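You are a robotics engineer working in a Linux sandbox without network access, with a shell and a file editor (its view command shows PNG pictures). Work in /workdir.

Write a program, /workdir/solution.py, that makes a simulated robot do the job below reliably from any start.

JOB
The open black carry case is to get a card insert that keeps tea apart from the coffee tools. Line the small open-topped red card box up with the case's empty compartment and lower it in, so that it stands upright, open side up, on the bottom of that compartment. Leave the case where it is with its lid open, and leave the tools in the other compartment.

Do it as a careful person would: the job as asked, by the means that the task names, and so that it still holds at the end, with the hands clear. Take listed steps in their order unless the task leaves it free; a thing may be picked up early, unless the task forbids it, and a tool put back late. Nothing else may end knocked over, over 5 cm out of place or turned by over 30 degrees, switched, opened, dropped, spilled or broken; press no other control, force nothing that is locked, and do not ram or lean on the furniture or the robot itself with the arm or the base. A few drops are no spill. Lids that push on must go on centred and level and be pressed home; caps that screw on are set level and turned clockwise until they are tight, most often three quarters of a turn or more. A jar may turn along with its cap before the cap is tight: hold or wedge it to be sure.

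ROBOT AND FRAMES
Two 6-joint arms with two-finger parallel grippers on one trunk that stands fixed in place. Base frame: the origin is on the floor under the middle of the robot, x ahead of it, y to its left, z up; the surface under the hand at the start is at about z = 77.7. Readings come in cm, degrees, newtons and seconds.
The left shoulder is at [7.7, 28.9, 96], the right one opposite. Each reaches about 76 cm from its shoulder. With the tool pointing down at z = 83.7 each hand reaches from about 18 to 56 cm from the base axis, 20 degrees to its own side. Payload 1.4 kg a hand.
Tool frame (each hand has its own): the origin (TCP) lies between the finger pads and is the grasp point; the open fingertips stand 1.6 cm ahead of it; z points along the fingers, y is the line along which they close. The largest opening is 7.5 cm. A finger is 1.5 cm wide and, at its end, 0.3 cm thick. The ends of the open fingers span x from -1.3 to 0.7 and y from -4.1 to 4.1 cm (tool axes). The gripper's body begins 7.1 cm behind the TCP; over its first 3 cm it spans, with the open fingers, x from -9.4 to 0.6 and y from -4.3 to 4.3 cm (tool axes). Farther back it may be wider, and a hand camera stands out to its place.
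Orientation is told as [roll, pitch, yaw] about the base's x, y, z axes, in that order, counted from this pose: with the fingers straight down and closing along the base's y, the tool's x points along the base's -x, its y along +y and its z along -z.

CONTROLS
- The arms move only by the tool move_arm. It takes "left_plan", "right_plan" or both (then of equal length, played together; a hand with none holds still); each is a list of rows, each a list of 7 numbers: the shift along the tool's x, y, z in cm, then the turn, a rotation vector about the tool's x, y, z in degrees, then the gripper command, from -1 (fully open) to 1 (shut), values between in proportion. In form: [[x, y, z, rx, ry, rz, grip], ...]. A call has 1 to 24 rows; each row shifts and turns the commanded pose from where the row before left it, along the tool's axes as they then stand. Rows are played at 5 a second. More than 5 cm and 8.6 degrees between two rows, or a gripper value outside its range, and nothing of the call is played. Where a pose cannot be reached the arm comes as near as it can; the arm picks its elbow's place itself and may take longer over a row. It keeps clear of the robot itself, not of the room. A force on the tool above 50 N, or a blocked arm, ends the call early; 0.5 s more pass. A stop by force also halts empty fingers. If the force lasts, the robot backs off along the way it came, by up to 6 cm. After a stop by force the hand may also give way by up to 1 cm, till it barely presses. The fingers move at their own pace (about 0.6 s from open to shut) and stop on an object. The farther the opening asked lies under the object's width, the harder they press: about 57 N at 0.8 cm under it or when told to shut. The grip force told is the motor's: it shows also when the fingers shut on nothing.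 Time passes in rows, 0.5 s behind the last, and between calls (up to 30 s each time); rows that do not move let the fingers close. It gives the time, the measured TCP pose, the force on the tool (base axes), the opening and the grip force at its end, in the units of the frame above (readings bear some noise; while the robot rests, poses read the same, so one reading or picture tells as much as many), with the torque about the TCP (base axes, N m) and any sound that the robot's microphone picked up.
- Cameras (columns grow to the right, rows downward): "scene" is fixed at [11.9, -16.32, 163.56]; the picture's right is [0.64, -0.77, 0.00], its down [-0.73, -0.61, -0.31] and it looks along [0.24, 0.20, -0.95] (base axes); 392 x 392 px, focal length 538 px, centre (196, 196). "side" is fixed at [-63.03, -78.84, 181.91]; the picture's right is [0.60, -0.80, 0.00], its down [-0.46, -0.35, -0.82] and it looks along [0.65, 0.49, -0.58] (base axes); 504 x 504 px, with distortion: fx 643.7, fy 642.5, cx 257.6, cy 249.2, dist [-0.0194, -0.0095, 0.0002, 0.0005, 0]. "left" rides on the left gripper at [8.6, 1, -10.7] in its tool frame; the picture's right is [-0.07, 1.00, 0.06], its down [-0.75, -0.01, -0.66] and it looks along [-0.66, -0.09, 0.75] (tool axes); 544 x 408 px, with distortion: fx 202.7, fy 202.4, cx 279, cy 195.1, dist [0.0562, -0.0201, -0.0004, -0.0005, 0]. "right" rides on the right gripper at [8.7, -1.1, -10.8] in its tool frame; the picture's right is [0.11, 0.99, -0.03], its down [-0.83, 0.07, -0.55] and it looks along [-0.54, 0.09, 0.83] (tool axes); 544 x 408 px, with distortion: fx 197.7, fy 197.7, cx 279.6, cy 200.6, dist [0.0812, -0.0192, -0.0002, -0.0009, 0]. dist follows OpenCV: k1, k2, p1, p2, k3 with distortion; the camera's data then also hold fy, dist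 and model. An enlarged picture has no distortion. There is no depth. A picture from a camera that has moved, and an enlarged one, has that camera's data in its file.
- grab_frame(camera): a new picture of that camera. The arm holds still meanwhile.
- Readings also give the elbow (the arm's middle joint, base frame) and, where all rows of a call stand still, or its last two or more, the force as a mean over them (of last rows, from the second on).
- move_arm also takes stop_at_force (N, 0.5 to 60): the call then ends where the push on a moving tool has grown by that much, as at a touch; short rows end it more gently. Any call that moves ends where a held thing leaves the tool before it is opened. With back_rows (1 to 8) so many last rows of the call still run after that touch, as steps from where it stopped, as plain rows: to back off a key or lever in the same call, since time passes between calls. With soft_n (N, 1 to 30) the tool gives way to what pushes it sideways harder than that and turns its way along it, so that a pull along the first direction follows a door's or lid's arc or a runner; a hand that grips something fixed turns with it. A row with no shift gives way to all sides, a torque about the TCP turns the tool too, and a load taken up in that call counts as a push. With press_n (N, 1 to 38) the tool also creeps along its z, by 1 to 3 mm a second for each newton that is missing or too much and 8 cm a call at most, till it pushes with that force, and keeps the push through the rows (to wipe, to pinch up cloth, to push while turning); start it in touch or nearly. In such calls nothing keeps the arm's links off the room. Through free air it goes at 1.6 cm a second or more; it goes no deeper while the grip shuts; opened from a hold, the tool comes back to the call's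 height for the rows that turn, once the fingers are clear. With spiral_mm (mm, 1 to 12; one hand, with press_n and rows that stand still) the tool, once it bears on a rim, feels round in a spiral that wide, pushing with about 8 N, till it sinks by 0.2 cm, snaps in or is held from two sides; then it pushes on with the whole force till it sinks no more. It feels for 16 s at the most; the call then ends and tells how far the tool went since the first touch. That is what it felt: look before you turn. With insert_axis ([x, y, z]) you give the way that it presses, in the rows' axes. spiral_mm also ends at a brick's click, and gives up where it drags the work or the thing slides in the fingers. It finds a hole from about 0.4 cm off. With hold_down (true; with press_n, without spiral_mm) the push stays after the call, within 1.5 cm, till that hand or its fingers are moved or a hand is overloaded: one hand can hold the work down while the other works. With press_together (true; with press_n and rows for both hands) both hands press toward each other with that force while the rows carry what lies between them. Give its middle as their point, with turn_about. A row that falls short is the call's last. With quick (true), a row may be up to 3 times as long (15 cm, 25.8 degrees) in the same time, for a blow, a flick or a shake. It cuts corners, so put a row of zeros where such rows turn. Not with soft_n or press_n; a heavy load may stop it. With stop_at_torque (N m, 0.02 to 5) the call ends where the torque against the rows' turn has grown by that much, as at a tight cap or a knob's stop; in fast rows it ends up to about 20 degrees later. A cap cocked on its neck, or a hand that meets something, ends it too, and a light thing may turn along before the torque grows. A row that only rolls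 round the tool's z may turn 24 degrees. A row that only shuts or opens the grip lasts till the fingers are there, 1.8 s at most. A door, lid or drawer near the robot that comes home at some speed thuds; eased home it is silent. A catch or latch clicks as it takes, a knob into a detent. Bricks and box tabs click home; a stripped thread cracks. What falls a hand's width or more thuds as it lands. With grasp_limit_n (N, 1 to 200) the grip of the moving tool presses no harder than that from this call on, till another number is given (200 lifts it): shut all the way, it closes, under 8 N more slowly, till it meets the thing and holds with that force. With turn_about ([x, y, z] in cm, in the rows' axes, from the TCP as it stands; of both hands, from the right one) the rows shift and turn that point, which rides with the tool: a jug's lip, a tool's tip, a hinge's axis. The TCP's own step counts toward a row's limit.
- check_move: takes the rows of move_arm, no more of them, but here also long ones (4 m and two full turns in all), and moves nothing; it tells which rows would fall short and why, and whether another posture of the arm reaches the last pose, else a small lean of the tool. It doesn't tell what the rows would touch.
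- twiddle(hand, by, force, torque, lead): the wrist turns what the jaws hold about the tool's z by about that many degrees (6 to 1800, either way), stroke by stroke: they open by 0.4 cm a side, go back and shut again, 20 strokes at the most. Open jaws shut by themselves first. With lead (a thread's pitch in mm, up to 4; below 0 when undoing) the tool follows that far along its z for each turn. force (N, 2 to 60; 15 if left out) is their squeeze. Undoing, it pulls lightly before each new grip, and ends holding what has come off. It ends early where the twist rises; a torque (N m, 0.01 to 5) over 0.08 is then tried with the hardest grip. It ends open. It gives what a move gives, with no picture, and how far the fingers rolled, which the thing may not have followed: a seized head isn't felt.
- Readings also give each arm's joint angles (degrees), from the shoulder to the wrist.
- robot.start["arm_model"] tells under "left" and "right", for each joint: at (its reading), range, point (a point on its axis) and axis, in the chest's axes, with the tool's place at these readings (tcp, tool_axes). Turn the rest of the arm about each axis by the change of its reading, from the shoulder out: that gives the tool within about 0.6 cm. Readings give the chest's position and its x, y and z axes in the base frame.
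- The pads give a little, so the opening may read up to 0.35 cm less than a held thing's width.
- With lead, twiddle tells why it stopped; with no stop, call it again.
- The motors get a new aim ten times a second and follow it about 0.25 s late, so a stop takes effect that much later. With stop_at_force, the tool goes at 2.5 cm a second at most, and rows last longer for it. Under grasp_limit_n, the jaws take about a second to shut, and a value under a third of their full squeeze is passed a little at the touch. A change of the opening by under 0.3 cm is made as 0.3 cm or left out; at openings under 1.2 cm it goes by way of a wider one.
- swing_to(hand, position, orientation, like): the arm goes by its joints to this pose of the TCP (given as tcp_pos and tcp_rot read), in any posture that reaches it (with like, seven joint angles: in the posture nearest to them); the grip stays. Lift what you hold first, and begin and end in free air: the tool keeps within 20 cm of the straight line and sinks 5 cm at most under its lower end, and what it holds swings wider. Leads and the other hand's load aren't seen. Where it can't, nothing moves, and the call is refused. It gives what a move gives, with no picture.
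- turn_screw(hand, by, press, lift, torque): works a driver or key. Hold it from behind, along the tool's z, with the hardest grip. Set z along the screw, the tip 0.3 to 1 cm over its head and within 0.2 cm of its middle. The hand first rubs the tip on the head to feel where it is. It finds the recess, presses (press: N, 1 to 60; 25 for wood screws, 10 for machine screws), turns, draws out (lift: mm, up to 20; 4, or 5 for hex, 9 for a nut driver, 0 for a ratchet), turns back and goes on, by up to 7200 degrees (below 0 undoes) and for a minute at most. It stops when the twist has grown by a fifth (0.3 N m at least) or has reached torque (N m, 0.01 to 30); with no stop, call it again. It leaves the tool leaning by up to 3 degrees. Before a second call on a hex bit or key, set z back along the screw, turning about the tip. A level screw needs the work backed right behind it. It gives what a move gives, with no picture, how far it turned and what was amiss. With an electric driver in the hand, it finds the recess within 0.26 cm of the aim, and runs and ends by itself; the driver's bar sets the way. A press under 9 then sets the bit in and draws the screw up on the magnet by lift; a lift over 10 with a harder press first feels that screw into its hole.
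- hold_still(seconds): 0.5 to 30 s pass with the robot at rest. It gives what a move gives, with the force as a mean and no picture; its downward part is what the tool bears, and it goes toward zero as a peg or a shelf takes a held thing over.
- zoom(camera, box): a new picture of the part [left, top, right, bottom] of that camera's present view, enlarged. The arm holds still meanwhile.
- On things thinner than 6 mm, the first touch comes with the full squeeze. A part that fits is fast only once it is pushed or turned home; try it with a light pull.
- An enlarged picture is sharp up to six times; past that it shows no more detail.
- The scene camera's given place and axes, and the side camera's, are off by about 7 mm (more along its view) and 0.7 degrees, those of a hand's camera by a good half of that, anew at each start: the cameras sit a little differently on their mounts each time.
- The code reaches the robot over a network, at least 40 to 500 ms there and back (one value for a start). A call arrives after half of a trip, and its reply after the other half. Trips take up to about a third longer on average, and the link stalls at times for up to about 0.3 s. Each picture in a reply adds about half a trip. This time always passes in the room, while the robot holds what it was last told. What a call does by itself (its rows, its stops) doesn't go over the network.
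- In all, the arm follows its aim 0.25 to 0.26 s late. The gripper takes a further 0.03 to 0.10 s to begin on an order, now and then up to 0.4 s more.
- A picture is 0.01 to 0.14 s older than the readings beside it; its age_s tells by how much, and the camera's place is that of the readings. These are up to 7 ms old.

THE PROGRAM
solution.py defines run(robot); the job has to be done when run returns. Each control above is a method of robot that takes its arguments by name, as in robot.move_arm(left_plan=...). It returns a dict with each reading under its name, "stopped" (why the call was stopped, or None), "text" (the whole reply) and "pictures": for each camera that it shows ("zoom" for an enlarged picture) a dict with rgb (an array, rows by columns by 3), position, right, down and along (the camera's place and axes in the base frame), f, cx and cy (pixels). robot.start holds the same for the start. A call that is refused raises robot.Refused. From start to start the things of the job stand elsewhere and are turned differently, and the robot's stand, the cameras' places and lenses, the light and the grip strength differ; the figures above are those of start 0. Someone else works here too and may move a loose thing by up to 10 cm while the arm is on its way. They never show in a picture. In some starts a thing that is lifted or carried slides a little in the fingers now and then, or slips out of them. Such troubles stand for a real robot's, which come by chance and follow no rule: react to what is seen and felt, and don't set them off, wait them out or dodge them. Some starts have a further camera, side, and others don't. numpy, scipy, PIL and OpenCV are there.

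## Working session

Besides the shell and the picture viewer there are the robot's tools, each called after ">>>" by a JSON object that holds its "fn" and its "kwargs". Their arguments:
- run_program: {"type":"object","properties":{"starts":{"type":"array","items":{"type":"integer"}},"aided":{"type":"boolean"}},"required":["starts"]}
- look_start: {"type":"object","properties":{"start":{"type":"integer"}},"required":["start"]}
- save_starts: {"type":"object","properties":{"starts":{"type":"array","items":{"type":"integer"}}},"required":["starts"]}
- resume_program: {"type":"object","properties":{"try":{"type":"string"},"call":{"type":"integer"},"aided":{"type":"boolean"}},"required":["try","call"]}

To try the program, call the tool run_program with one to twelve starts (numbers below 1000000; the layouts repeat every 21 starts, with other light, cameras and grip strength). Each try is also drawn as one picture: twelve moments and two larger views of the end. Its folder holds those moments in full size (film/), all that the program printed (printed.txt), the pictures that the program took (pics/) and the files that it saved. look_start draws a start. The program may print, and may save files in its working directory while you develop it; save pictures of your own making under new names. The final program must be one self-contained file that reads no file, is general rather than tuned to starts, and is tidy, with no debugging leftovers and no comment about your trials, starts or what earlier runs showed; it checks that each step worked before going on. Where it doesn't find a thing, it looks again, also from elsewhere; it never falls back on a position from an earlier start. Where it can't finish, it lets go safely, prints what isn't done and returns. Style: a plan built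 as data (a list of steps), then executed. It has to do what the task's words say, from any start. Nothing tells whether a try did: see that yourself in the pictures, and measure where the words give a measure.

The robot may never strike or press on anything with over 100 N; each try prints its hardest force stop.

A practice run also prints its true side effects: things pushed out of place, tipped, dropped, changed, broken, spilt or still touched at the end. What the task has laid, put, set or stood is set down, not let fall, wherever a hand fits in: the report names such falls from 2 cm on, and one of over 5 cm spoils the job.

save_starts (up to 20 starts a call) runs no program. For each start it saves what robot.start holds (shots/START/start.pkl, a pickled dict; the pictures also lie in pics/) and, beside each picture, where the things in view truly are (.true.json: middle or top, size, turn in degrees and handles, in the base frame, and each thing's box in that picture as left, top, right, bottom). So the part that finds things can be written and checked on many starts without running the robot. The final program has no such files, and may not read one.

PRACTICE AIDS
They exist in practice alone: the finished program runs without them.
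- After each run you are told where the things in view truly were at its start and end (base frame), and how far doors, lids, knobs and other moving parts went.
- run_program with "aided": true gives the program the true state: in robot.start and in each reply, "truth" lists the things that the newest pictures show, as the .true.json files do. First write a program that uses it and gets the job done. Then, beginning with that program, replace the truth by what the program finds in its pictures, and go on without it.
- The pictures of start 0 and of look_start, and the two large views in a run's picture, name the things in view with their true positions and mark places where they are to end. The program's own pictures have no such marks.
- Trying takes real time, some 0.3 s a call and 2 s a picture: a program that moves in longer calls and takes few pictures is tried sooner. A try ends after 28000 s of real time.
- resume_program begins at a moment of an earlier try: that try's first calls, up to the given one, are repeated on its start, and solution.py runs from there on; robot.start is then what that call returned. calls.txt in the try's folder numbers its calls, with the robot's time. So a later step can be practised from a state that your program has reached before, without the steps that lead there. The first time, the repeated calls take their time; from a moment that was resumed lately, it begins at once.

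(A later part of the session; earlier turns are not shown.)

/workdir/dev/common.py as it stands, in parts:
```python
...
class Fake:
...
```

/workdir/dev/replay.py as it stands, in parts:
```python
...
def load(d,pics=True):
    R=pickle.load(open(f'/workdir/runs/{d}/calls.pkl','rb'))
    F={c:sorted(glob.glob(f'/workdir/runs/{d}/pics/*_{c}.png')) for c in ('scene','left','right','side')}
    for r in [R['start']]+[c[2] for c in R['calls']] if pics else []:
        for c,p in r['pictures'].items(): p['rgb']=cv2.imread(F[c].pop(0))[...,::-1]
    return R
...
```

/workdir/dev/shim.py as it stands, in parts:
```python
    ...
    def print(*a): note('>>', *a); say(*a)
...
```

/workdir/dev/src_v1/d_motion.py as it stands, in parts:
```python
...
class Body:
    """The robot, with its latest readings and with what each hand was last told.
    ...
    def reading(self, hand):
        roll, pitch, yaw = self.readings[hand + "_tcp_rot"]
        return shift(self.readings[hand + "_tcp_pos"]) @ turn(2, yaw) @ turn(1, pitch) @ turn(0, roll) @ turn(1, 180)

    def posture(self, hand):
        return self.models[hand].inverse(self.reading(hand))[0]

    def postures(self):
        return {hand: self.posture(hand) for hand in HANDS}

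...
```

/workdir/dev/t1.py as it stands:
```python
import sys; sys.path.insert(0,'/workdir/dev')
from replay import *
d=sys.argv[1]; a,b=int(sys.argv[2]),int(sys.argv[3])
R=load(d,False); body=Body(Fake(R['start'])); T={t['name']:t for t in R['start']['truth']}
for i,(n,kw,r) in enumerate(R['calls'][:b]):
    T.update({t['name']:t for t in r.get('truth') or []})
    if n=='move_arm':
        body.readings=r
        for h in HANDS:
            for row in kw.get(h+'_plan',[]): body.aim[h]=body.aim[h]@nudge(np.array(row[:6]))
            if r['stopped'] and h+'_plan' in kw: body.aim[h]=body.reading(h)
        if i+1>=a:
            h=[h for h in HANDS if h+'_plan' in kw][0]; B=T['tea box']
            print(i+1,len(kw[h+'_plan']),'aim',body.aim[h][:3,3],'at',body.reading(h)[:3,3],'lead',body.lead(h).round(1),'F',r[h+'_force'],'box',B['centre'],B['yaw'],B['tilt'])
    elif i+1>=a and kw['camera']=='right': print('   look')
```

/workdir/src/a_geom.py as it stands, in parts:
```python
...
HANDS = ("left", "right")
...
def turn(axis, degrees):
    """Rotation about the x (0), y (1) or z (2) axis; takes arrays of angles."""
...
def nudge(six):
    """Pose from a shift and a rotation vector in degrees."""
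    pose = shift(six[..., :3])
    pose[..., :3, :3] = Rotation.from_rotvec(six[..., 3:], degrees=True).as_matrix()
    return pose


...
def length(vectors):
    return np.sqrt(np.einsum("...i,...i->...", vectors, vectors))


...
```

>>> {"fn": "run_program", "kwargs": {"starts": [62,44,27,63,66,71], "aided": true}}

```text
start 62: the program ran to its end; ended at 81 s after 62 calls; force stops 0; side effects: none; picture: runs/012_start62/film.png
truly, at the start (base frame, cm): tea box middle [42.2, -22.3, 73.9], turned 116.0 degrees; carry case right compartment top [47.9, 14.2, 71.1], turned 100.0 degrees; case lid middle [34.3, 4.5, 84.0], turned to 105.0 degrees (shut 0.0, open 105.0); dosing funnel middle [47.2, -0.9, 72.6], turned 102.0 degrees; carry case middle [49.2, 7.0, 72.7], turned 100.0 degrees; press lever middle [68.8, -36.7, 93.2], turned to -0.0 degrees (shut 0.0, open 110.0); coffee scoop middle [54.1, 0.9, 72.2], turned 107.0 degrees; press piston middle [71.9, -30.6, 86.3], slid to -0.0 (shut -0.1, open 8.0); zip slider middle [61.6, -1.8, 74.5], slid to 21.62 (shut 0.0, open 21.6); brew cylinder middle [71.7, -31.0, 85.0], turned -117.0 degrees; filter basket middle [71.0, -28.7, 81.1], turned 115.0 degrees
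truly, at the end (base frame, cm): tea box middle [47.6, 14.2, 74.7], turned -170.0 degrees; carry case right compartment top [47.9, 14.2, 71.1], turned 100.0 degrees; case lid middle [34.3, 4.5, 84.0], turned to 105.0 degrees (shut 0.0, open 105.0)
truly, parts that move: case lid turns from 0 (shut) to 105 (open) degrees: 105 at the start, 105 to 105 on the way, 105 at the end; press lever turns from 0 (shut) to 110 (open) degrees: -0 at the start, -0 to -0 on the way, -0 at the end; press piston slides from -1 (shut) to 80 (open) mm: -0 at the start, -0 to -0 on the way, -0 at the end; zip slider slides from 0 (shut) to 216 (open) mm: 216.2 at the start, 216.2 to 216.2 on the way, 216.2 at the end; dial turns from 0 (shut) to 355 (open) degrees: 0 at the start, 0 to 0 on the way, 0 at the end; mill crank turns from 0 (shut) to 360 (open) degrees: -0 at the start, -0 to -0 on the way, -0 at the end
Done: the box stands upright in the empty compartment.

start 44: the program ran to its end; ended at 82 s after 62 calls; force stops 0; side effects: none; picture: runs/012_start44/film.png
truly, at the start (base frame, cm): tea box middle [43.3, -8.3, 74.5], turned 103.0 degrees; carry case right compartment top [45.3, 19.1, 71.5], turned -75.0 degrees; zip slider middle [30.0, 33.9, 75.0], slid to 21.98 (shut 0.0, open 22.0); carry case middle [43.4, 26.2, 73.2], turned -75.0 degrees; coffee scoop middle [37.8, 31.9, 72.5], turned -67.0 degrees; lid middle [56.4, -0.4, 80.2], turned 15.0 degrees; case lid middle [58.2, 30.2, 84.7], turned to 105.0 degrees (shut 0.0, open 105.0); dosing funnel middle [44.6, 34.4, 73.1], turned -72.0 degrees; orange marmalade jar middle [56.4, -0.4, 75.6], turned 15.0 degrees; press lever middle [69.4, -25.7, 94.1], turned to -0.0 degrees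 (shut 0.0, open 110.0)
truly, at the end (base frame, cm): tea box middle [45.5, 19.2, 75.2], turned -165.0 degrees; carry case right compartment top [45.3, 19.1, 71.5], turned -75.0 degrees; zip slider middle [30.0, 33.9, 75.0], slid to 21.98 (shut 0.0, open 22.0); case lid middle [58.2, 30.2, 84.7], turned to 105.0 degrees (shut 0.0, open 105.0); coffee scoop middle [37.8, 31.9, 72.5], turned -67.0 degrees; dosing funnel middle [44.6, 34.4, 73.1], turned -72.0 degrees; carry case middle [43.4, 26.2, 73.2], turned -75.0 degrees
truly, parts that move: zip slider slides from 0 (shut) to 220 (open) mm: 219.8 at the start, 219.8 to 219.8 on the way, 219.8 at the end; case lid turns from 0 (shut) to 105 (open) degrees: 105 at the start, 105 to 105 on the way, 105 at the end; press lever turns from 0 (shut) to 110 (open) degrees: -0 at the start, -0 to -0 on the way, -0 at the end; press piston slides from -1 (shut) to 81 (open) mm: -0 at the start, -0 to -0 on the way, -0 at the end; mill crank turns from 0 (shut) to 360 (open) degrees: -0 at the start, -0 to -0 on the way, -0 at the end
Done: the box stands upright in the empty compartment.

start 27: the program ran to its end; ended at 69 s after 59 calls; force stops 0; side effects: none; picture: runs/012_start27/film.png
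truly, at the start (base frame, cm): tea box middle [42.1, -4.6, 73.6], turned -40.0 degrees; carry case right compartment top [54.5, 14.0, 70.7], turned -99.0 degrees; glass carafe middle [52.7, -46.0, 77.9], turned -123.0 degrees; zip slider middle [46.8, 33.5, 74.2], slid to 21.59 (shut 0.0, open 21.6); tamping mat middle [47.3, -65.1, 70.1], turned -98.0 degrees; coffee tamper middle [48.9, -66.9, 72.4], turned -88.0 degrees; coffee leveller middle [46.2, -70.7, 71.9], turned -88.0 degrees; lid middle [44.8, 46.8, 79.2], turned -98.0 degrees; long spoon middle [51.4, -59.9, 70.5], turned -37.0 degrees; coffee scoop middle [53.1, 28.6, 71.7], turned -92.0 degrees; carry case middle [55.6, 21.2, 72.4], turned -99.0 degrees; cream pot lid middle [64.3, -53.9, 73.5], turned -123.0 degrees; orange marmalade jar middle [44.8, 46.8, 74.8], turned -98.0 degrees; cream pot middle [64.3, -53.9, 71.8], turned -123.0 degrees; kettle lid middle [60.3, -75.2, 84.4], turned -140.0 degrees; dosing funnel middle [60.0, 28.0, 72.2], turned -97.0 degrees
truly, at the end (base frame, cm): tea box middle [54.8, 14.1, 74.4], turned -9.0 degrees; carry case right compartment top [54.5, 14.0, 70.7], turned -99.0 degrees; lid middle [44.8, 46.8, 79.2], turned -98.0 degrees; zip slider middle [46.8, 33.5, 74.2], slid to 21.59 (shut 0.0, open 21.6)
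truly, parts that move: zip slider slides from 0 (shut) to 216 (open) mm: 215.9 at the start, 215.9 to 215.9 on the way, 215.9 at the end; case lid turns from 0 (shut) to 105 (open) degrees: 105 at the start, 105 to 105 on the way, 105 at the end; press piston slides from -1 (shut) to 80 (open) mm: -0 at the start, -0 to -0 on the way, -0 at the end; press lever turns from 0 (shut) to 110 (open) degrees: -0 at the start, -0 to -0 on the way, -0 at the end; mill crank turns from 0 (shut) to 360 (open) degrees: -0 at the start, -0 to -0 on the way, -0 at the end; dial turns from 0 (shut) to 355 (open) degrees: 0 at the start, 0 to 0 on the way, 0 at the end
Done: the box stands upright in the empty compartment.

start 63: the program ran to its end; ended at 71 s after 64 calls; force stops 0; side effects: none; picture: runs/012_start63/film.png
truly, at the start (base frame, cm): tea box middle [39.4, -21.5, 81.7], turned 52.0 degrees; carry case right compartment top [40.8, 5.2, 78.5], turned -169.0 degrees; carry case middle [48.7, 6.8, 80.3], turned -169.0 degrees; glass carafe middle [37.2, -63.8, 86.5], turned -62.0 degrees; case lid middle [52.0, -9.5, 92.9], turned to 105.0 degrees (shut 0.0, open 105.0); dosing funnel middle [57.5, 4.9, 80.2], turned -166.0 degrees; coffee scoop middle [55.4, 12.4, 79.6], turned -161.0 degrees; zip slider middle [58.1, 20.8, 82.3], slid to 23.93 (shut 0.0, open 23.9); long spoon middle [25.5, -72.6, 78.4], turned -100.0 degrees; tamping mat middle [31.0, -79.7, 77.8], turned -107.0 degrees; coffee tamper middle [32.4, -81.1, 80.1], turned -97.0 degrees; press lever middle [60.5, -42.5, 103.1], turned to -0.0 degrees (shut 0.0, open 110.0); coffee leveller middle [28.7, -86.0, 79.9], turned -97.0 degrees; dial middle [66.7, 32.8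, 82.6], turned to 0.0 degrees (shut 0.0, open 355.0); kitchen timer middle [66.7, 32.8, 79.5], turned -110.0 degrees; brew cylinder middle [64.5, -36.7, 94.0], turned -124.0 degrees
truly, at the end (base frame, cm): tea box middle [41.1, 5.2, 82.5], turned 101.0 degrees; carry case right compartment top [40.8, 5.2, 78.5], turned -169.0 degrees; case lid middle [52.0, -9.5, 92.9], turned to 105.0 degrees (shut 0.0, open 105.0); press lever middle [60.5, -42.5, 103.1], turned to -0.0 degrees (shut 0.0, open 110.0); press piston middle [64.8, -36.4, 95.3], slid to -0.0 (shut -0.1, open 8.9); brew cylinder middle [64.5, -36.7, 94.0], turned -124.0 degrees; zip slider middle [58.1, 20.8, 82.3], slid to 23.93 (shut 0.0, open 23.9); filter basket middle [64.1, -34.1, 89.7], turned 107.0 degrees; carry case middle [48.7, 6.8, 80.3], turned -169.0 degrees
truly, parts that move: case lid turns from 0 (shut) to 105 (open) degrees: 105 at the start, 105 to 105 on the way, 105 at the end; zip slider slides from 0 (shut) to 239 (open) mm: 239.3 at the start, 239.3 to 239.3 on the way, 239.3 at the end; press lever turns from 0 (shut) to 110 (open) degrees: -0 at the start, -0 to -0 on the way, -0 at the end; dial turns from 0 (shut) to 355 (open) degrees: 0 at the start, 0 to 0 on the way, 0 at the end; press piston slides from -1 (shut) to 89 (open) mm: -0 at the start, -0 to -0 on the way, -0 at the end; mill crank turns from 0 (shut) to 360 (open) degrees: -0 at the start, -0 to -0 on the way, -0 at the end
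Done: the box stands upright in the empty compartment.

start 66: the program ran to its end; ended at 86 s after 64 calls; force stops 0; side effects: none; picture: runs/012_start66/film.png
truly, at the start (base frame, cm): tea box middle [48.9, -4.9, 75.0], turned -80.0 degrees; carry case right compartment top [60.9, 27.6, 72.1], turned 18.0 degrees; dosing funnel middle [45.6, 26.0, 73.6], turned 21.0 degrees; case lid middle [49.0, 39.8, 85.3], turned to 105.0 degrees (shut 0.0, open 105.0); coffee scoop middle [48.4, 19.4, 73.0], turned 26.0 degrees; zip slider middle [46.9, 11.4, 75.6], slid to 22.03 (shut 0.0, open 22.0); long spoon middle [47.7, -58.0, 71.9], turned -85.0 degrees; glass carafe middle [63.7, -47.8, 79.4], turned -68.0 degrees; carry case middle [53.9, 25.2, 73.7], turned 18.0 degrees; tamping mat middle [53.2, -66.6, 71.4], turned -98.0 degrees; coffee tamper middle [54.8, -68.7, 73.6], turned -87.0 degrees; coffee leveller middle [52.1, -72.3, 73.5], turned -87.0 degrees; cream pot lid middle [70.4, -55.1, 74.9], turned -123.0 degrees; cream pot middle [70.4, -55.1, 73.2], turned -123.0 degrees; press lever middle [74.5, -28.5, 94.7], turned to -0.0 degrees (shut 0.0, open 110.0); used tissue middle [48.6, -81.7, 72.1], its own corners [[55.1, -81.9, 71.6], [48.4, -77.1, 72.1], [42.3, -81.2, 71.4], [48.8, -86.0, 72.5]], 70% lying open
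truly, at the end (base frame, cm): tea box middle [60.5, 27.4, 75.8], turned -72.0 degrees; carry case right compartment top [60.9, 27.6, 72.1], turned 18.0 degrees; case lid middle [49.0, 39.8, 85.3], turned to 105.0 degrees (shut 0.0, open 105.0); dosing funnel middle [45.6, 26.0, 73.6], turned 21.0 degrees; coffee scoop middle [48.4, 19.4, 73.0], turned 26.0 degrees; zip slider middle [46.9, 11.4, 75.6], slid to 22.03 (shut 0.0, open 22.0)
truly, parts that move: case lid turns from 0 (shut) to 105 (open) degrees: 105 at the start, 105 to 105 on the way, 105 at the end; zip slider slides from 0 (shut) to 220 (open) mm: 220.3 at the start, 220.3 to 220.3 on the way, 220.3 at the end; press lever turns from 0 (shut) to 110 (open) degrees: -0 at the start, -0 to -0 on the way, -0 at the end; press piston slides from -1 (shut) to 82 (open) mm: -0 at the start, -0 to -0 on the way, -0 at the end; dial turns from 0 (shut) to 355 (open) degrees: 0 at the start, 0 to 0 on the way, 0 at the end
Done: the box stands upright in the empty compartment.

start 71: the program ran to its end; ended at 112 s after 67 calls; force stops 0; side effects: none; picture: runs/012_start71/film.png
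truly, at the start (base frame, cm): tea box middle [45.3, -14.6, 72.0], turned -67.0 degrees; carry case right compartment top [46.4, 23.2, 69.1], turned 88.0 degrees; case lid middle [31.3, 16.4, 82.0], turned to 105.0 degrees (shut 0.0, open 105.0); glass carafe middle [51.4, -49.2, 76.3], turned -70.0 degrees; carry case middle [46.2, 16.0, 70.8], turned 88.0 degrees; dosing funnel middle [42.8, 8.7, 70.8], turned 91.0 degrees; coffee scoop middle [49.7, 9.1, 70.2], turned 96.0 degrees; tamping mat middle [52.3, -65.2, 68.5], turned -94.0 degrees; coffee tamper middle [53.9, -66.2, 70.7], turned -84.0 degrees; long spoon middle [51.9, -59.5, 69.0], turned -44.0 degrees; coffee leveller middle [51.6, -71.1, 70.5], turned -84.0 degrees; zip slider middle [56.5, 5.0, 72.6], slid to 21.44 (shut 0.0, open 21.4); cream pot lid middle [68.4, -53.0, 71.9], turned -119.0 degrees; used tissue middle [48.7, -80.1, 69.2], its own corners [[55.0, -79.8, 68.7], [48.2, -75.6, 69.2], [42.6, -80.0, 68.5], [49.1, -84.2, 69.6]], 70% lying open; cream pot middle [68.4, -53.0, 70.2], turned -119.0 degrees; steel milk jug middle [70.5, 20.1, 73.7], turned -64.0 degrees
truly, at the end (base frame, cm): tea box middle [45.9, 23.1, 72.7], turned -3.0 degrees; carry case right compartment top [46.4, 23.2, 69.1], turned 88.0 degrees; case lid middle [31.3, 16.4, 82.0], turned to 104.9 degrees (shut 0.0, open 105.0)
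truly, parts that move: case lid turns from 0 (shut) to 105 (open) degrees: 105 at the start, 104.9 to 105 on the way, 104.9 at the end; zip slider slides from 0 (shut) to 214 (open) mm: 214.4 at the start, 214.4 to 214.4 on the way, 214.4 at the end; press piston slides from -1 (shut) to 79 (open) mm: -0 at the start, -0 to -0 on the way, -0 at the end; press lever turns from 0 (shut) to 110 (open) degrees: -0 at the start, -0 to -0 on the way, -0 at the end; dial turns from 0 (shut) to 355 (open) degrees: 0 at the start, 0 to 0 on the way, 0 at the end; mill crank turns from 0 (shut) to 360 (open) degrees: -0 at the start, -0 to -0 on the way, -0 at the end
Could not lift the box: stopped in row 5 (right hand): the held thing left the tool; the commanded pose is now the measured one.
Could not line the box up: stopped in row 2 (left hand): the held thing left the tool; the commanded pose is now the measured one.
Done: the box stands upright in the empty compartment.
```

```bash
cd /workdir; python dev/summ.py 012; cut -c1-230 runs/012_start71/log.txt | grep -v "search\|find_empty\|raise_hands\|shine"; python dev/t1.py 012_start71 20 66 | cut -c1-170
```

```text
27(L6) s140/46 l0.1 L21 gap2.8 pt7 rot[6 -5 -2][9 -5 -2] arr[-0.2 -0 0.1] low[-0.2 -0 0.2] t1 f0.7 end[7.1 0.3 4.4] 0 0 minb11  
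44(L2) s108/49 l0.1 L21 gap2.8 pt16 rot[12 1 3][14 2 4] arr[0 -0 0.4] low[-0.2 -0.1 0.2] t0 f0.7 end[7.3 0.2 4.4] 0 0 minb3  
62(L20) s148/29 r10.9 S41 gap2.7 pt0 rot[-0 -1 0][-0 -2 2] arr[-0.2 -0.1 -0.1] low[-0.3 -0.3 -0 ] t3 f0.8 end[7.4 0.3 4.4] 0 0 minb6  
63(L0) s151/26 r3.1 S17 gap2.0 pt0 rot[1 0 -1][2 -0 -1] arr[0 -0.1 0.2] low[0.1 -0.2 0.2] t1 f0.8 end[7.8 0.1 4.8] 0 0 minb14  
66(L3) s172/32 l5.1 S26 gap2.7 pt0 rot[1 1 -1][1 -0 -1] arr[0.4 0 0 ] low[0.3 0 -0 ] t0 f0.8 end[7 0.1 4.5] 0 0 minb17  
71(L8) s131/30/134/33/131/29 l12.5 S41 gap2.7 pt0 rot[-0 0 -0][-0 1 0] arr[0.6 -0 -0.1] lowNone end[7.1 0.6 4.3] -1 0 minb7 2 
survey         #5 t 6 true [-30.61  -0.17   3.6 ] yaw -65 tilt 0 foot 0.0 | err [0.05 0.05 0.  ] -0.3 tilt 0
     grasp right 14.4 [-5.99  0.32  6.67] lean 51 to [6.26 0.   0.74]
     gap 4.9
     obs c 121/0 b 14/0
     obs c 121/0 b 13/0
reach_over_box #10 t 20 true [-30.61  -0.17   3.6 ] yaw -65 tilt 0 foot 0.0 | err [ 0.04  0.07 -0.01] -0.3 tilt 0 | r w 4.51 F [0.5, 0.1, 1.6] grip [ 6.12  0.59 13.85] j [ 0.4 -0.9  0.6 -2.7  1.9  2.6]
     obs c 119/0 b 7/3
     obs c 119/0 b 7/3
line_up_finger #16 t 26 true [-30.61  -0.17   3.6 ] yaw -65 tilt 0 foot 0.0 | err [0.02 0.1  0.01] -0.2 tilt 0 | r w 4.51 F [0.3, 0.2, 2.6] grip [ 6.19 -0.28 10.04] j [ 0.7 -1.   0.7 -2.5  2.4  3.1]
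     obs c 117/0 b 8/5
     obs c 117/0 b 8/5
pinch_wall     #21 t 35 true [-30.42  -0.06   3.6 ] yaw -64 tilt 0 foot 0.0 | err [-0.2   0.05  0.03] -0.3 tilt 0 | r w 0.20 F [-2.6, -0.4, 2.9] grip [ 6.11 -0.51  6.88] j [ 0.9 -1.1  0.9 -2.5  2.5  3.1] rot [ 1.  0. -0.]
lift_box       #22 t 37 true [-29.65   0.87   3.6 ] yaw -67 tilt 0 foot 0.0 | err [-1.1  -0.6   3.64] 2.6 tilt 1 | r w 0.00 F [1.6, -0.2, -2.2] grip [ 6.11 -0.51  6.88] j [ 0.9 -1.1  0.9 -2.5  2.5  3.1] rot [ 1.  0. -0.]
>> Could not lift the box: stopped in row 5 (right hand): the held thing left the tool; the commanded pose is now the measured one.
let_go         #23 t 39 true [-29.65   0.87   3.6 ] yaw -67 tilt 0 foot 0.0 | err [-1.13 -0.59  0.75] 2.6 tilt 0 | r w 3.30 F [0.2, 0.2, 1.1] grip [ 6.12 -0.55  9.7 ] j [ 0.9 -1.1  0.9 -2.5  2.5  3.1]
lift_hand      #24 t 41 true [-29.65   0.87   3.6 ] yaw -67 tilt 0 foot 0.0 | err [-1.13 -0.59  0.75] 2.6 tilt 0 | r w 3.30 F [0.0, -0.3, -2.1] grip [ 6.11 -0.35 16.07] j [ 0.9 -1.1  0.9 -2.5  2.5  3.1]
     gap 7.4
withdraw       #26 t 48 true [-29.65   0.87   3.6 ] yaw -67 tilt 0 foot 0.0 | err [-1.13 -0.59  0.75] 2.6 tilt 0
survey         #29 t 48 true [-29.65   0.87   3.6 ] yaw -67 tilt 0 foot 0.0 | err [ 0.15  0.02 -0.03] -0.2 tilt 0
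     grasp left 12.5 [-6.   -0.01  6.68] lean 41 to [7.87 0.   0.74]
     gap 4.8
     obs c 104/0 b 32/0
     obs c 104/0 b 32/0
reach_over_box #34 t 61 true [-29.65   0.87   3.6 ] yaw -67 tilt 0 foot 0.0 | err [ 0.05  0.04 -0.01] -0.6 tilt 0 | l w 4.51 F [-6.0, 11.6, 0.4] grip [ 6.67 -0.4  14.06] j [ 0.5 -0.1 -0.4 -0.3 -0.2  1.1]
     obs c 94/0 b 22/0
     obs c 94/0 b 22/0
line_up_finger #42 t 70 true [-29.65   0.87   3.6 ] yaw -67 tilt 0 foot 0.0 | err [ 0.04 -0.01  0.  ] -0.7 tilt 0 | l w 4.51 F [-0.5, 3.3, -0.7] grip [ 6.21  0.03 10.09] j [ 0.5 -0.  -0.3 -0.5 -0.1  1.5]
     obs c 88/0 b 16/0
     obs c 88/0 b 17/0
pinch_wall     #48 t 80 true [-29.75   0.86   3.6 ] yaw -67 tilt 0 foot 0.0 | err [ 0.12 -0.02 -0.  ] -0.8 tilt 0 | l w 0.26 F [3.9, -5.7, 1.1] grip [6.22 0.1  6.12] j [ 0.6 -0.  -0.2 -0.7 -0.1  1.6] rot [-0. -0. -0.]
     obs c 96/0 b 17/0
     obs c 96/0 b 15/0
lift_box       #53 t 83 true [-29.85   0.96   7.6 ] yaw -67 tilt 0 foot 3.9 | err [ 0.02 -0.02 -0.11] -0.9 tilt 0 | l w 0.26 F [1.6, -2.3, -3.2] grip [6.39 0.18 6.16] j [ 0.4  0.   0.  -0.7 -0.2  1.5] rot [-0.  0. -0.]
     gap 2.7
     obs c 85/0 b 7/3
     obs c 85/0 b 8/5
carry_box      #58 t 94 true [ 6.78  0.64 11.  ] yaw 1 tilt 4 foot 7.1 | err [ 0.62 -0.03 -0.15] -0.4 tilt 5 | l w 0.26 F [7.5, -3.6, -3.3] grip [6.35 0.36 6.17] j [ 0.4 -0.6 -0.4 -0.6  0.7  0.4] rot [-0.  1.  0.]
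line_up_box    #60 t 99 true [7.09 0.55 4.3 ] yaw -1 tilt 0 foot 0.7 | err [ 0.81 -0.45  5.37] 1.0 tilt 3 | l w 0.00 F [-0.3, 1.3, 0.4] grip [6.35 0.36 6.17] j [ 0.4 -0.6 -0.4 -0.6  0.7  0.4] rot [-0.  1.  0.]
>> Could not line the box up: stopped in row 2 (left hand): the held thing left the tool; the commanded pose is now the measured one.
let_go         #61 t 101 true [7.09 0.55 4.3 ] yaw -1 tilt 0 foot 0.7 | err [ 0.62 -0.42  0.05] 1.0 tilt 0 | l w 3.30 F [0.4, 0.5, 0.4] grip [ 6.31 -0.02 11.55] j [ 0.4 -0.6 -0.4 -0.6  0.7  0.4]
lift_hand      #62 t 103 true [7.09 0.55 4.3 ] yaw -1 tilt 0 foot 0.7 | err [ 0.62 -0.42  0.05] 1.0 tilt 0 | l w 3.30 F [-0.3, -0.3, -2.8] grip [ 6.56 -0.24 17.74] j [ 0.4 -0.6 -0.4 -0.6  0.7  0.4]
     gap 4.3
withdraw       #64 t 111 true [7.09 0.55 4.3 ] yaw -1 tilt 0 foot 0.7 | err [ 0.62 -0.42  0.05] 1.0 tilt 0
survey         #67 t 111 true [7.09 0.55 4.3 ] yaw -1 tilt 0 foot 0.7 | err [ 0.14 -0.06 -0.3 ] -0.6 tilt 0
>> Done: the box stands upright in the empty compartment.
   look
21 3 aim [43.6  -9.22 74.2 ] at [43.69 -9.17 74.44] lead [-0.2  0.4  0.  -0.2 -0.4  0. ] F [-2.6, -0.4, 2.9] box [45.2, -14.4, 72.0] -66.0 0
22 5 aim [43.48 -9.24 78.08] at [43.48 -9.24 78.08] lead [0. 0. 0. 0. 0. 0.] F [1.6, -0.2, -2.2] box [44.3, -13.6, 72.0] -69.0 0
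23 3 aim [43.48 -9.24 78.08] at [43.49 -9.28 78.06] lead [ 0.1 -0.   0.1 -0.1  0.1  0. ] F [0.2, 0.2, 1.1] box [44.3, -13.6, 72.0] -69.0 0
24 8 aim [43.54 -9.25 85.15] at [43.35 -9.35 84.52] lead [-0.  -0.7 -0.4  0.5 -0.1 -0. ] F [0.0, -0.3, -2.1] box [44.3, -13.6, 72.0] -69.0 0
25 24 aim [ 32.09 -26.7  109.52] at [ 32.31 -26.2  109.14] lead [-1.  -0.7 -0.3  0.5 -0.3 -0.9] F [-0.3, 1.3, -3.0] box [44.3, -13.6, 72.0] -69.0 0
26 3 aim [ 27.93 -28.6  111.87] at [ 28.14 -28.42 111.55] lead [-0.4 -0.2 -0.7  0.7 -0.2 -0.3] F [1.3, 1.8, -1.9] box [44.3, -13.6, 72.0] -69.0 0
   look
30 24 aim [44.22 -3.38 87.5 ] at [43.97 -3.28 87.88] lead [-0.1  0.7 -0.3 -0.6 -0.7  0.2] F [-9.1, 12.0, -2.0] box [44.3, -13.6, 72.0] -69.0 0
31 3 aim [42.84 -7.22 81.98] at [42.73 -7.3  82.41] lead [-0.  -0.4  1.9 -1.7 -0.5  0.3] F [-6.0, 11.6, 0.4] box [44.3, -13.6, 72.0] -69.0 0
   look
35 4 aim [42.59 -8.05 78.42] at [42.6  -8.12 78.76] lead [-0.1 -0.4  1.7 -1.6 -0.4  0.5] F [-4.9, 8.9, 1.0] box [44.3, -13.6, 72.0] -69.0 0
36 1 aim [42.56 -7.95 78.09] at [42.5  -7.93 77.77] lead [-0.1 -0.7  0.9 -0.7 -0.4  0.8] F [1.9, -3.0, -0.6] box [44.3, -13.6, 72.0] -69.0 0
37 2 aim [42.71 -8.16 79.27] at [42.69 -8.27 79.22] lead [-0.1 -1.3  2.7 -2.  -0.4  0.6] F [-4.3, 7.7, 0.9] box [44.3, -13.6, 72.0] -69.0 0
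38 1 aim [42.61 -7.96 78.36] at [42.38 -7.78 77.61] lead [-0.  -1.1  0.6 -0.5 -0.4  0.1] F [7.7, -11.2, -3.3] box [44.3, -13.6, 72.0] -69.0 0
39 1 aim [42.85 -8.23 79.26] at [42.52 -7.92 78.53] lead [ 0.  -0.3 -1.   0.2 -0.2  0.1] F [-0.5, 3.3, -0.7] box [44.3, -13.6, 72.0] -69.0 0
   look
43 5 aim [42.63 -8.12 75.12] at [42.72 -8.43 76.06] lead [ 0.1  0.1  2.1 -2.  -0.   0.6] F [0.9, -0.4, 1.1] box [44.3, -13.6, 72.0] -69.0 0
44 2 aim [42.52 -7.78 74.18] at [42.62 -8.17 74.83] lead [ 0.1 -0.2  2.  -1.6 -0.1  0.8] F [1.8, -3.8, 0.4] box [44.3, -13.6, 72.0] -69.0 0
   look
48 3 aim [42.52 -7.78 74.18] at [42.43 -7.95 74.6 ] lead [ 0.2 -0.   1.1 -1.3 -0.1  0.3] F [3.9, -5.7, 1.1] box [44.3, -13.7, 72.0] -69.0 0
49 5 aim [42.44 -7.96 78.67] at [41.84 -7.15 76.89] lead [-0.  -1.8 -0.5 -0.5 -0.2 -0.1] F [0.2, -0.6, -3.6] box [43.6, -12.8, 73.9] -69.0 3
50 3 aim [42.98 -8.73 80.49] at [42.35 -8.03 78.67] lead [ 0.  -2.4  0.7 -1.5 -0.4  0.2] F [1.6, -2.3, -3.2] box [44.2, -13.8, 76.0] -69.0 0
   look
54 24 aim [43.16 19.56 82.41] at [42.43 19.27 81.44] lead [ 0.7 -1.5 -0.2 -0.3 -0.5 -0. ] F [5.7, -4.0, -2.2] box [48.4, 17.6, 79.2] -9.0 3
55 4 aim [40.52 23.98 82.8 ] at [39.71 23.62 81.92] lead [ 0.7 -1.  -0.8  0.1 -0.6  0.3] F [7.5, -3.6, -3.3] box [45.8, 22.8, 79.4] -1.0 4
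   look
59 2 aim [41.11 24.6  81.86] at [40.49 24.17 81.66] lead [ 0.4  0.2 -0.8 -0.1 -1.3  0.2] F [-5.9, 1.3, 0.6] box [46.7, 23.3, 79.4] -1.0 3
60 2 aim [40.19 24.09 80.67] at [40.19 24.09 80.67] lead [0. 0. 0. 0. 0. 0.] F [-0.3, 1.3, 0.4] box [45.9, 23.1, 72.7] -3.0 0
61 3 aim [40.19 24.09 80.67] at [40.18 24.14 80.67] lead [-0.1  0.1 -0.1  0.1 -0.1 -0.1] F [0.4, 0.5, 0.4] box [45.9, 23.1, 72.7] -3.0 0
62 8 aim [40.28 24.1  87.66] at [40.03 24.33 86.86] lead [-0.2 -0.7 -1.   0.9  0.  -0.2] F [-0.3, -0.3, -2.8] box [45.9, 23.1, 72.7] -3.0 0
63 24 aim [ 29.37  27.85 109.82] at [ 29.48  27.62 109.84] lead [ 0.7 -0.1  0.1  0.2  0.4  0.7] F [2.4, -0.1, 2.2] box [45.9, 23.1, 72.7] -3.0 0
64 3 aim [ 27.92  28.57 111.86] at [ 27.96  28.62 111.69] lead [-0.1  0.1 -0.5  0.3  0.1 -0.1] F [1.8, -3.2, 4.2] box [45.9, 23.1, 72.7] -3.0 0
```

View /workdir/runs/012_start71/film.png

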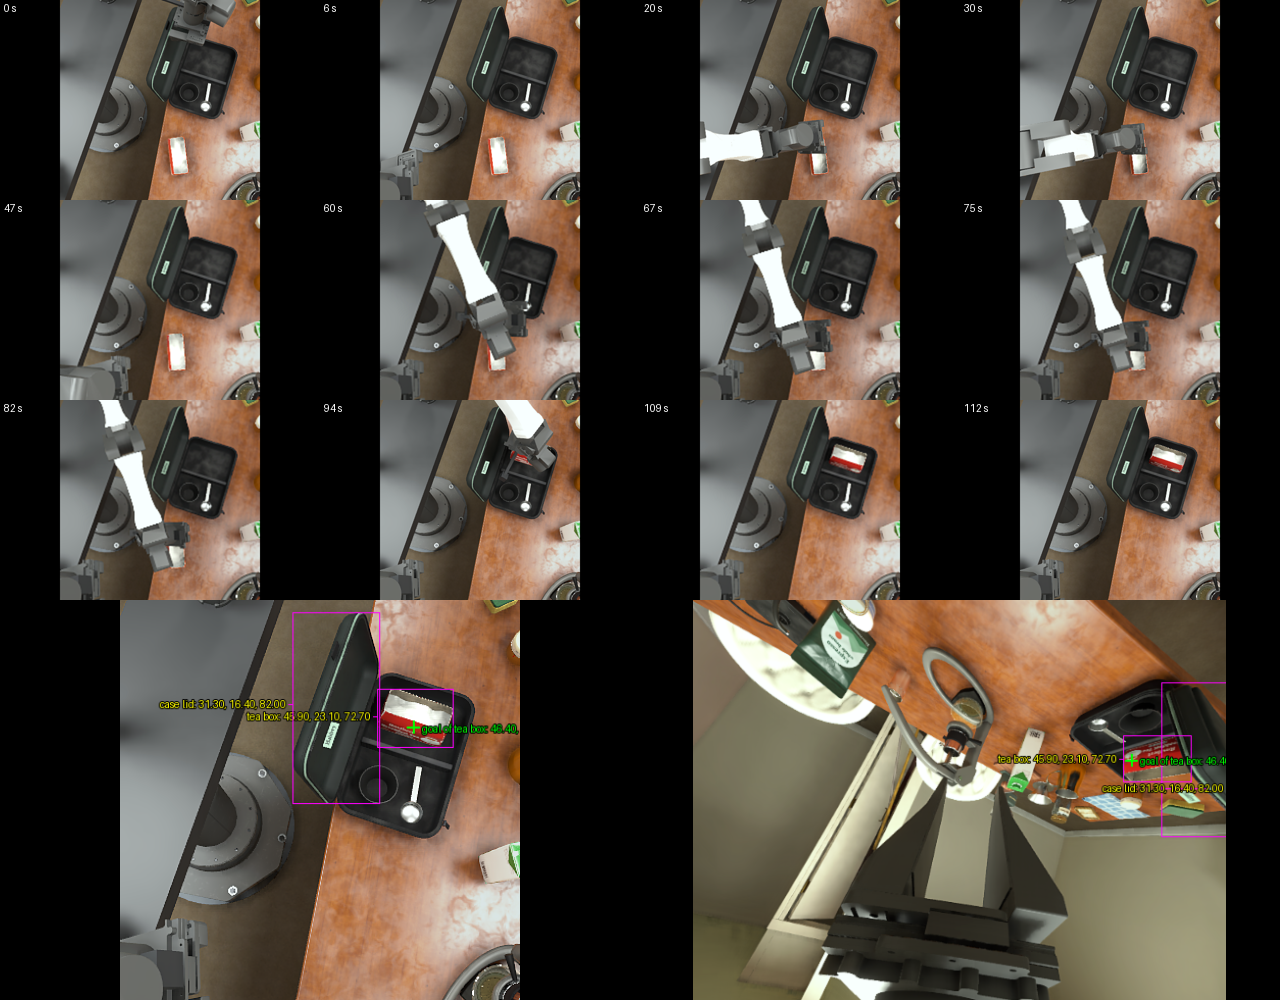

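```bash
cd /workdir && for r in 009_start47 009_start52 010_start44 010_start46 011_start44 011_start52 012_start27 012_start44; do echo $r $(grep grasp runs/$r/log.txt | tail -1 | cut -c12-55); grep "pinch_wall\|line_up_box" runs/$r/log.txt | tail -2 | sed 's/.* yaw/   yaw/; s/F \[[^]]*\]//; s/j \[[^]]*\]//'; done
cat > dev/t4.py <<'E'
import sys; sys.path.insert(0,'/workdir/dev')
from replay import *
def moves(d):
    R=load(d,False); body=Body(Fake(R['start'])); out=[]
    for i,(n,kw,r) in enumerate(R['calls']):
        if n=='move_arm':
            q0=body.postures(); l0={h:body.lead(h) for h in HANDS}; body.readings=r
            for h in HANDS:
                for row in kw.get(h+'_plan',[]): body.aim[h]=body.aim[h]@nudge(np.array(row[:6]))
                if r['stopped'] and h+'_plan' in kw: body.aim[h]=body.reading(h)
                elif h+'_plan' in kw: out.append((i+1,h,len(kw[h+'_plan']),body.posture(h)-q0[h],body.lead(h),l0[h]))
    return out
if __name__=='__main__':
  for d in sys.argv[1:]:
    for i,h,n,dq,lead,l0 in moves(d)[4:]:
        print('%2d %s %2d'%(i,h[0],n),' | '.join('%6.2f %5.2f'%(a,b) for a,b in zip(dq,lead)))
E
python dev/t4.py 012_start62 012_start66
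```

```text
009_start47 left 2.4 [6.17 0.05 6.57] lean 36 to [ 7.21
   yaw -89 tilt 1 foot 0.0 | err [ 0.39  0.05 -0.1 ] 1.6 tilt 0 | l w 0.29  grip [-6.4   0.03  6.28]  rot [-0. -1. -0.]
   yaw 0 tilt 0 foot 6.6 | err [0.23 0.19 0.23] -0.1 tilt 1 | l w 0.29  grip [-6.17 -0.3   6.2 ]  rot [-0. -6.  1.]
009_start52 right 3.7 [0.05 2.86 6.93] lean 36 to [7.75
   yaw -42 tilt 5 foot 0.0 | err [-0.71 -0.21 -0.31] 0.8 tilt 0 | r w 0.29  grip [-0.23 -2.55  7.48]  rot [0. 1. 1.]
   yaw 1 tilt 2 foot 7.1 | err [-0.   -0.05  0.05] -0.6 tilt 3 | r w 0.26  grip [-0.03 -3.16  7.01]  rot [7. 1. 5.]
010_start44 left 3.3 [0.05 2.62 6.28] lean 36 to [7.12 0
   yaw 88 tilt 9 foot 0.0 | err [-1.12 -0.18 -0.43] -1.0 tilt 0 | l w 0.24  grip [-0.63 -2.7   7.03]  rot [0. 2. 0.]
   yaw 1 tilt 2 foot 6.6 | err [-0.27  0.36  0.15] -0.8 tilt 1 | l w 0.24  grip [-0.27 -2.72  6.41]  rot [6. 3. 4.]
010_start46 left 3.7 [0.05 2.7 6.49] lean 36 to [7.32 0
   yaw 16 tilt 1 foot 0.0 | err [-0.   -0.24  0.09] 0.7 tilt 0 | l w 0.42  grip [-0.1  -2.46  6.22]  rot [ 1. -0. -0.]
   yaw 0 tilt 0 foot 6.5 | err [-0.09  0.21  0.25] 0.2 tilt 0 | l w 0.42  grip [-0.19 -2.71  6.16]  rot [3. 2. 2.]
011_start44 left 1.7 [-0.1 2.64 6.42] lean 22 to [ 7.
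   yaw 88 tilt 9 foot 0.0 | err [-0.63  0.26 -0.41] -0.8 tilt 1 | l w 0.24  grip [-0.41 -2.28  7.37]  rot [1. 1. 0.]
   yaw 0 tilt 1 foot 6.3 | err [-0.05 -0.09  0.35] -0.1 tilt 1 | l w 0.24  grip [-0.24 -2.7   6.53]  rot [8. 2. 2.]
011_start52 right 3.6 [0.05 2.86 6.93] lean 36 to [7.75
   yaw -42 tilt 2 foot 0.0 | err [-0.53  0.15 -0.11] 0.9 tilt 1 | r w 0.44  grip [-0.34 -2.68  7.05]  rot [0. 0. 0.]
   yaw 1 tilt 2 foot 6.9 | err [-0.03 -0.05  0.03] -0.4 tilt 3 | r w 0.46  grip [-0.36 -3.23  6.84]  rot [ 3. -0.  3.]
012_start27 left 0.1 [-0.75 -2.62 6.41] lean 21 to [7.1
   yaw -30 tilt 7 foot 0.0 | err [ 0.02 -0.51 -0.42] -0.5 tilt 0 | l w 0.41  grip [0.53 2.43 6.76]  rot [ 1.  1. -0.]
   yaw 0 tilt 1 foot 5.9 | err [-0.21 -0.05  0.1 ] -0.1 tilt 0 | l w 0.41  grip [0.81 2.92 5.99]  rot [ 9. -5. -2.]
012_start44 left 0.1 [-0.75 2.64 6.49] lean 21 to [ 7.
   yaw 88 tilt 16 foot 0.0 | err [-1.18  0.29 -0.7 ] -0.7 tilt 0 | l w 0.24  grip [ 0.4  -2.18  7.8 ]  rot [ 0.  1. -0.]
   yaw 0 tilt 0 foot 5.7 | err [-0.08 -0.06  0.28] 0.1 tilt 0 | l w 0.24  grip [ 0.86 -2.68  6.29]  rot [14.  2.  4.]
 6 r 24   5.30  0.28 |  27.38  0.61 |  42.07  0.45 | -74.42 -0.91 |  -8.71 -0.36 |  18.07  0.18
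 7 r  3   1.69  0.20 |   3.66  0.59 |   5.87  0.12 |  -9.48 -0.63 |  -2.88 -0.29 |   2.50  0.13
11 r  3   0.48  0.29 |   7.81  0.57 |  -1.31 -0.60 |  -5.70 -0.31 |   0.11 -0.18 |  -0.03 -0.02
12 r  1   0.40  0.19 |   0.55  0.59 |  -0.49 -0.71 |  -0.35 -0.27 |  -0.21 -0.16 |   0.00 -0.07
16 r  4  -0.10  0.04 |   6.71  0.47 |   1.11  0.10 |  -7.62 -0.78 |   0.10 -0.08 |  -0.00  0.00
20 r  3   0.11 -0.07 |   0.03  0.44 |   0.07  0.03 |  -0.52 -0.26 |   0.16 -0.24 |   0.10 -0.10
21 r  5  -0.19  0.19 |  -7.53 -1.11 |  -1.34 -0.55 |  11.37 -0.84 |  -0.04  0.04 |  -0.02  0.02
22 r  2   0.23  0.14 |  -0.91 -1.31 |  -0.43 -0.68 |  -0.52 -1.16 |   0.05  0.03 |   0.30 -0.24
26 r 24  19.95  0.30 |  44.53 -0.64 | -87.55  0.51 |  62.47 -1.60 | -23.24 -0.70 | -46.43 -0.25
27 r  3   4.50  0.28 |   5.46 -0.55 | -11.10  0.63 |   7.26 -1.38 |  -3.64 -1.04 |  -1.44 -0.54
31 r  2   0.99  0.21 |  -0.04 -1.11 |   2.20  0.85 |  -4.30 -1.96 |  -0.53 -0.90 |   0.02 -0.20
32 r  1  -0.08  0.22 |  -0.08 -1.58 |   1.09 -0.02 |  -1.40 -1.14 |   0.11 -0.15 |   0.71  0.02
33 r  2  -0.03  0.26 |  -0.61 -1.44 |  -1.25 -0.23 |   2.18 -1.14 |   0.12 -0.25 |  -0.40 -0.22
34 r  2   0.13  0.18 |   0.16 -0.36 |   0.42  0.16 |  -1.28 -1.39 |   0.03 -0.38 |   0.14 -0.33
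38 r  5  -0.21  0.15 |   1.54  0.06 |   5.16  0.15 |  -6.03 -1.39 |   0.08 -0.05 |   0.40 -0.01
39 r  1   0.10  0.20 |  -0.02  0.13 |   0.59 -0.29 |  -1.75 -1.02 |   0.10 -0.21 |   0.04 -0.05
43 r  3   0.03  0.17 |   0.51  0.25 |   0.64 -0.10 |  -1.27 -1.21 |  -0.02 -0.18 |   0.01 -0.06
44 r  2  -0.02  0.19 |   0.63  0.06 |   0.33  0.03 |  -0.74 -1.35 |  -0.04 -0.15 |  -0.05 -0.01
45 r  1   0.04  0.15 |   0.05  0.28 |   0.43 -0.15 |  -0.60 -1.28 |   0.08 -0.22 |   0.11 -0.12
46 r  1  -0.02  0.17 |   0.26  0.32 |   0.19 -0.11 |  -0.52 -1.28 |  -0.08 -0.15 |   0.00 -0.12
47 r  1   0.00  0.17 |   0.07  0.55 |  -0.09  0.19 |   0.02 -1.81 |   0.00 -0.15 |   0.00 -0.13
48 r  1   0.03  0.14 |  -0.06  0.92 |   0.14  0.24 |  -0.19 -2.12 |   0.07 -0.22 |   0.09 -0.21
49 r  2   0.01  0.14 |   0.03  0.29 |  -0.19  0.04 |   0.16 -1.28 |   0.00 -0.22 |   0.01 -0.23
53 r  3  -0.02  0.15 |  -0.15  0.44 |   0.37 -0.33 |  -0.81 -0.48 |  -0.01 -0.21 |  -0.04 -0.19
54 r  8  -0.11  0.11 |  -2.74 -1.06 |  -8.20 -0.42 |  12.13  0.29 |   0.04 -0.04 |  -0.04  0.04
58 r 24 -29.70  0.04 | -77.42 -0.41 |  45.77  0.43 |  18.55  0.39 |  33.78  0.45 |  22.44  0.42
59 r  3  -3.54 -0.14 |  -9.74 -0.40 |   5.84  0.37 |   2.12  0.63 |   4.60  0.13 |   3.22  0.07
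 6 l 24 -26.91 -0.10 |  69.32  0.23 | -35.03  0.44 | -15.00 -0.66 | -20.84 -0.41 | -61.50 -0.24
 7 l  3  -3.31 -0.16 |   8.16  0.77 |  -3.29 -0.58 |  -2.67  0.06 |  -2.78 -0.29 |  -7.63 -0.33
11 l  4  -0.18 -0.22 |   2.39  0.90 |   1.88  0.26 |  -5.94 -0.55 |  -0.27 -0.61 |   0.13  0.20
12 l  1  -0.27 -0.17 |   0.76  1.04 |   0.41  0.10 |  -0.71 -0.39 |  -0.74 -0.47 |   0.16  0.24
16 l  3  -0.03 -0.02 |   2.69  0.33 |   1.09  1.06 |  -3.96 -0.84 |   0.04 -0.05 |  -0.06 -0.32
17 l  1   0.05 -0.09 |   0.39  0.27 |   1.34  0.78 |  -0.99 -0.68 |  -0.02 -0.08 |  -0.47 -0.17
21 l  3  -0.07 -0.02 |   0.06  0.21 |  -0.12  0.90 |   0.20 -0.89 |  -0.16  0.08 |   0.15 -0.31
22 l  5   0.02 -0.02 |  -1.27 -1.75 |  -2.98 -0.63 |   6.98 -0.35 |  -0.05  0.05 |  -0.07  0.07
23 l  2  -0.03 -0.03 |  -1.78 -1.72 |  -1.15 -0.12 |   0.31 -1.00 |   0.07  0.03 |   0.13  0.02
27 l 24  30.17  0.27 |  -6.63 -1.21 |   7.56 -0.49 |  -8.73 -0.56 |   6.36  0.50 |  24.66  0.08
28 l  6   9.16  0.48 |   0.13 -1.06 |  -0.96  0.73 |  -2.11 -1.38 |   3.56  0.38 |   8.74  0.25
32 l  2   0.19  0.41 |   0.07 -0.58 |   1.48  0.51 |  -2.35 -1.22 |   0.46  0.42 |  -0.28 -0.30
33 l  1  -0.07  0.41 |   0.87 -0.23 |  -0.48  0.26 |   1.09 -1.18 |  -0.07  0.52 |  -0.69 -0.33
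34 l  1   0.09  0.32 |   0.03 -0.75 |   0.23  0.29 |  -0.83 -1.27 |   0.16  0.47 |   0.06  0.09
35 l  1  -0.08  0.32 |  -0.20 -0.97 |   0.49 -0.17 |  -0.62 -0.74 |   0.02  0.39 |   0.05  0.12
36 l  1  -0.01  0.32 |  -0.01 -1.19 |  -0.05 -0.79 |   1.10 -0.43 |   0.00  0.27 |  -0.03  0.18
37 l  1  -0.08  0.41 |  -0.14 -1.39 |  -0.41 -0.80 |  -0.16 -0.95 |  -0.11  0.26 |  -0.00  0.29
41 l  6  -0.05 -0.04 |   2.55 -0.03 |   3.83  0.36 |  -5.82 -1.28 |  -0.14  0.10 |  -0.02 -0.01
42 l  1  -0.09  0.01 |  -0.04 -0.01 |   0.61  0.11 |  -1.39 -1.18 |  -0.05  0.24 |   0.00 -0.03
46 l  2   0.01 -0.00 |   0.68 -0.07 |   0.12  0.53 |  -0.93 -1.41 |   0.07  0.17 |   0.03 -0.05
47 l  2   0.03 -0.03 |   0.37 -0.05 |   0.17  0.67 |  -0.75 -1.37 |  -0.04  0.21 |   0.05 -0.10
48 l  1   0.03 -0.06 |   0.55 -0.28 |  -0.06  0.95 |  -0.38 -1.54 |   0.00  0.21 |  -0.08 -0.02
49 l  1  -0.03 -0.03 |   0.04  0.01 |   0.31  0.85 |  -0.67 -1.40 |   0.01  0.20 |   0.01 -0.03
50 l  1  -0.07  0.05 |   0.06  0.28 |  -0.07  1.11 |   0.02 -1.96 |  -0.09  0.29 |   0.02 -0.05
51 l  2  -0.02  0.07 |  -0.11 -0.12 |   0.19  0.62 |  -0.17 -0.98 |  -0.03  0.32 |  -0.01 -0.04
55 l  3   0.00  0.06 |  -0.12  0.00 |   0.54  0.08 |  -0.74 -0.23 |   0.02  0.30 |   0.04 -0.08
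56 l  8  -0.06  0.06 |  -3.45 -1.60 |  -7.62  0.64 |  12.26 -0.22 |  -0.09  0.09 |  -0.10  0.10
60 l 24  -7.21  0.12 | -67.07  0.05 |  28.68 -0.15 |  28.77  0.28 |  12.72  0.37 |  32.66  0.38
61 l  3  -0.89  0.12 |  -8.02 -0.30 |   3.09  0.33 |   3.45  0.46 |   1.62  0.38 |   4.21  0.30
```

```bash
cd /workdir && cat > dev/t5.py <<'E'
import sys; sys.path.insert(0,'/workdir/dev')
from replay import *
np.set_printoptions(precision=2,suppress=True,sign=' ',floatmode='fixed')
A=[]
for d in sorted(glob.glob(f'/workdir/runs/{sys.argv[1]}_*')):
    R=load(os.path.basename(d),False); body=Body(Fake(R['start']))
    for i,(n,kw,r) in enumerate(R['calls']):
        if n=='move_arm':
            p0={h:body.reading(h)[:3,3] for h in HANDS}; l0={h:body.aim[h][:3,3]-p0[h] for h in HANDS}; body.readings=r
            for h in HANDS:
                for row in kw.get(h+'_plan',[]): body.aim[h]=body.aim[h]@nudge(np.array(row[:6]))
                if r['stopped'] and h+'_plan' in kw: body.aim[h]=body.reading(h)
                elif h+'_plan' in kw:
                    p=body.reading(h)[:3,3]; dp=p-p0[h]; Z=turn(2,-body.posture(h)[0])[:3,:3]
                    if -5.5<dp[2]<-2 and length(dp[:2])<2: A.append(np.r_[Z@l0[h],Z@(body.aim[h][:3,3]-p)]); print(d[-2:],i+1,A[-1])
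A=np.array(A)
for k in (0,.5,1): print(k,np.sqrt(((A[:,3:]-k*A[:,:3])**2).mean(0)))
E
python dev/t5.py 012
```

```text
27 11 [ 0.01 -0.12 -0.39 -0.37 -0.13 -0.79]
27 16 [-0.25 -0.17 -0.74 -0.23 -0.04 -0.69]
27 36 [ 0.28  0.43  0.34  0.07  0.23 -0.33]
44 11 [ 0.31 -0.18 -0.28 -0.16 -0.08 -0.78]
44 16 [-0.20 -0.17 -0.78  0.02  0.08 -0.45]
44 40 [ 0.84  0.11  1.15  0.20 -0.01 -0.15]
62 11 [-0.01  0.21 -0.27  0.37  0.23 -0.00]
62 16 [ 0.43  0.16  0.02  0.05  0.05 -0.18]
62 38 [ 0.53  0.27  0.39  0.44  0.16 -0.03]
63 7 [-0.04  0.00 -0.30 -0.20 -0.03 -0.34]
63 11 [-0.20 -0.03 -0.34 -0.04  0.26 -0.46]
63 16 [-0.00  0.25 -0.37 -0.17 -0.04 -0.48]
63 38 [ 0.43 -0.08  0.50  0.10  0.00 -0.30]
66 11 [ 0.12 -0.07 -0.36 -0.13 -0.01 -0.83]
66 16 [-0.17 -0.00 -0.89 -0.30 -0.02 -0.74]
66 41 [ 1.04  0.33  1.71  0.35 -0.07 -0.06]
71 11 [ 0.00  0.22 -0.44  0.38  0.08 -0.03]
71 17 [-0.24  0.15 -0.43  0.09 -0.06 -0.18]
71 35 [ 0.00  0.13 -0.43 -0.06  0.03 -0.34]
71 43 [ 0.45  0.09  0.73 -0.31  0.11 -0.94]
0 [ 0.24  0.11  0.50]
0.5 [ 0.24  0.11  0.52]
1 [ 0.37  0.17  0.71]
```

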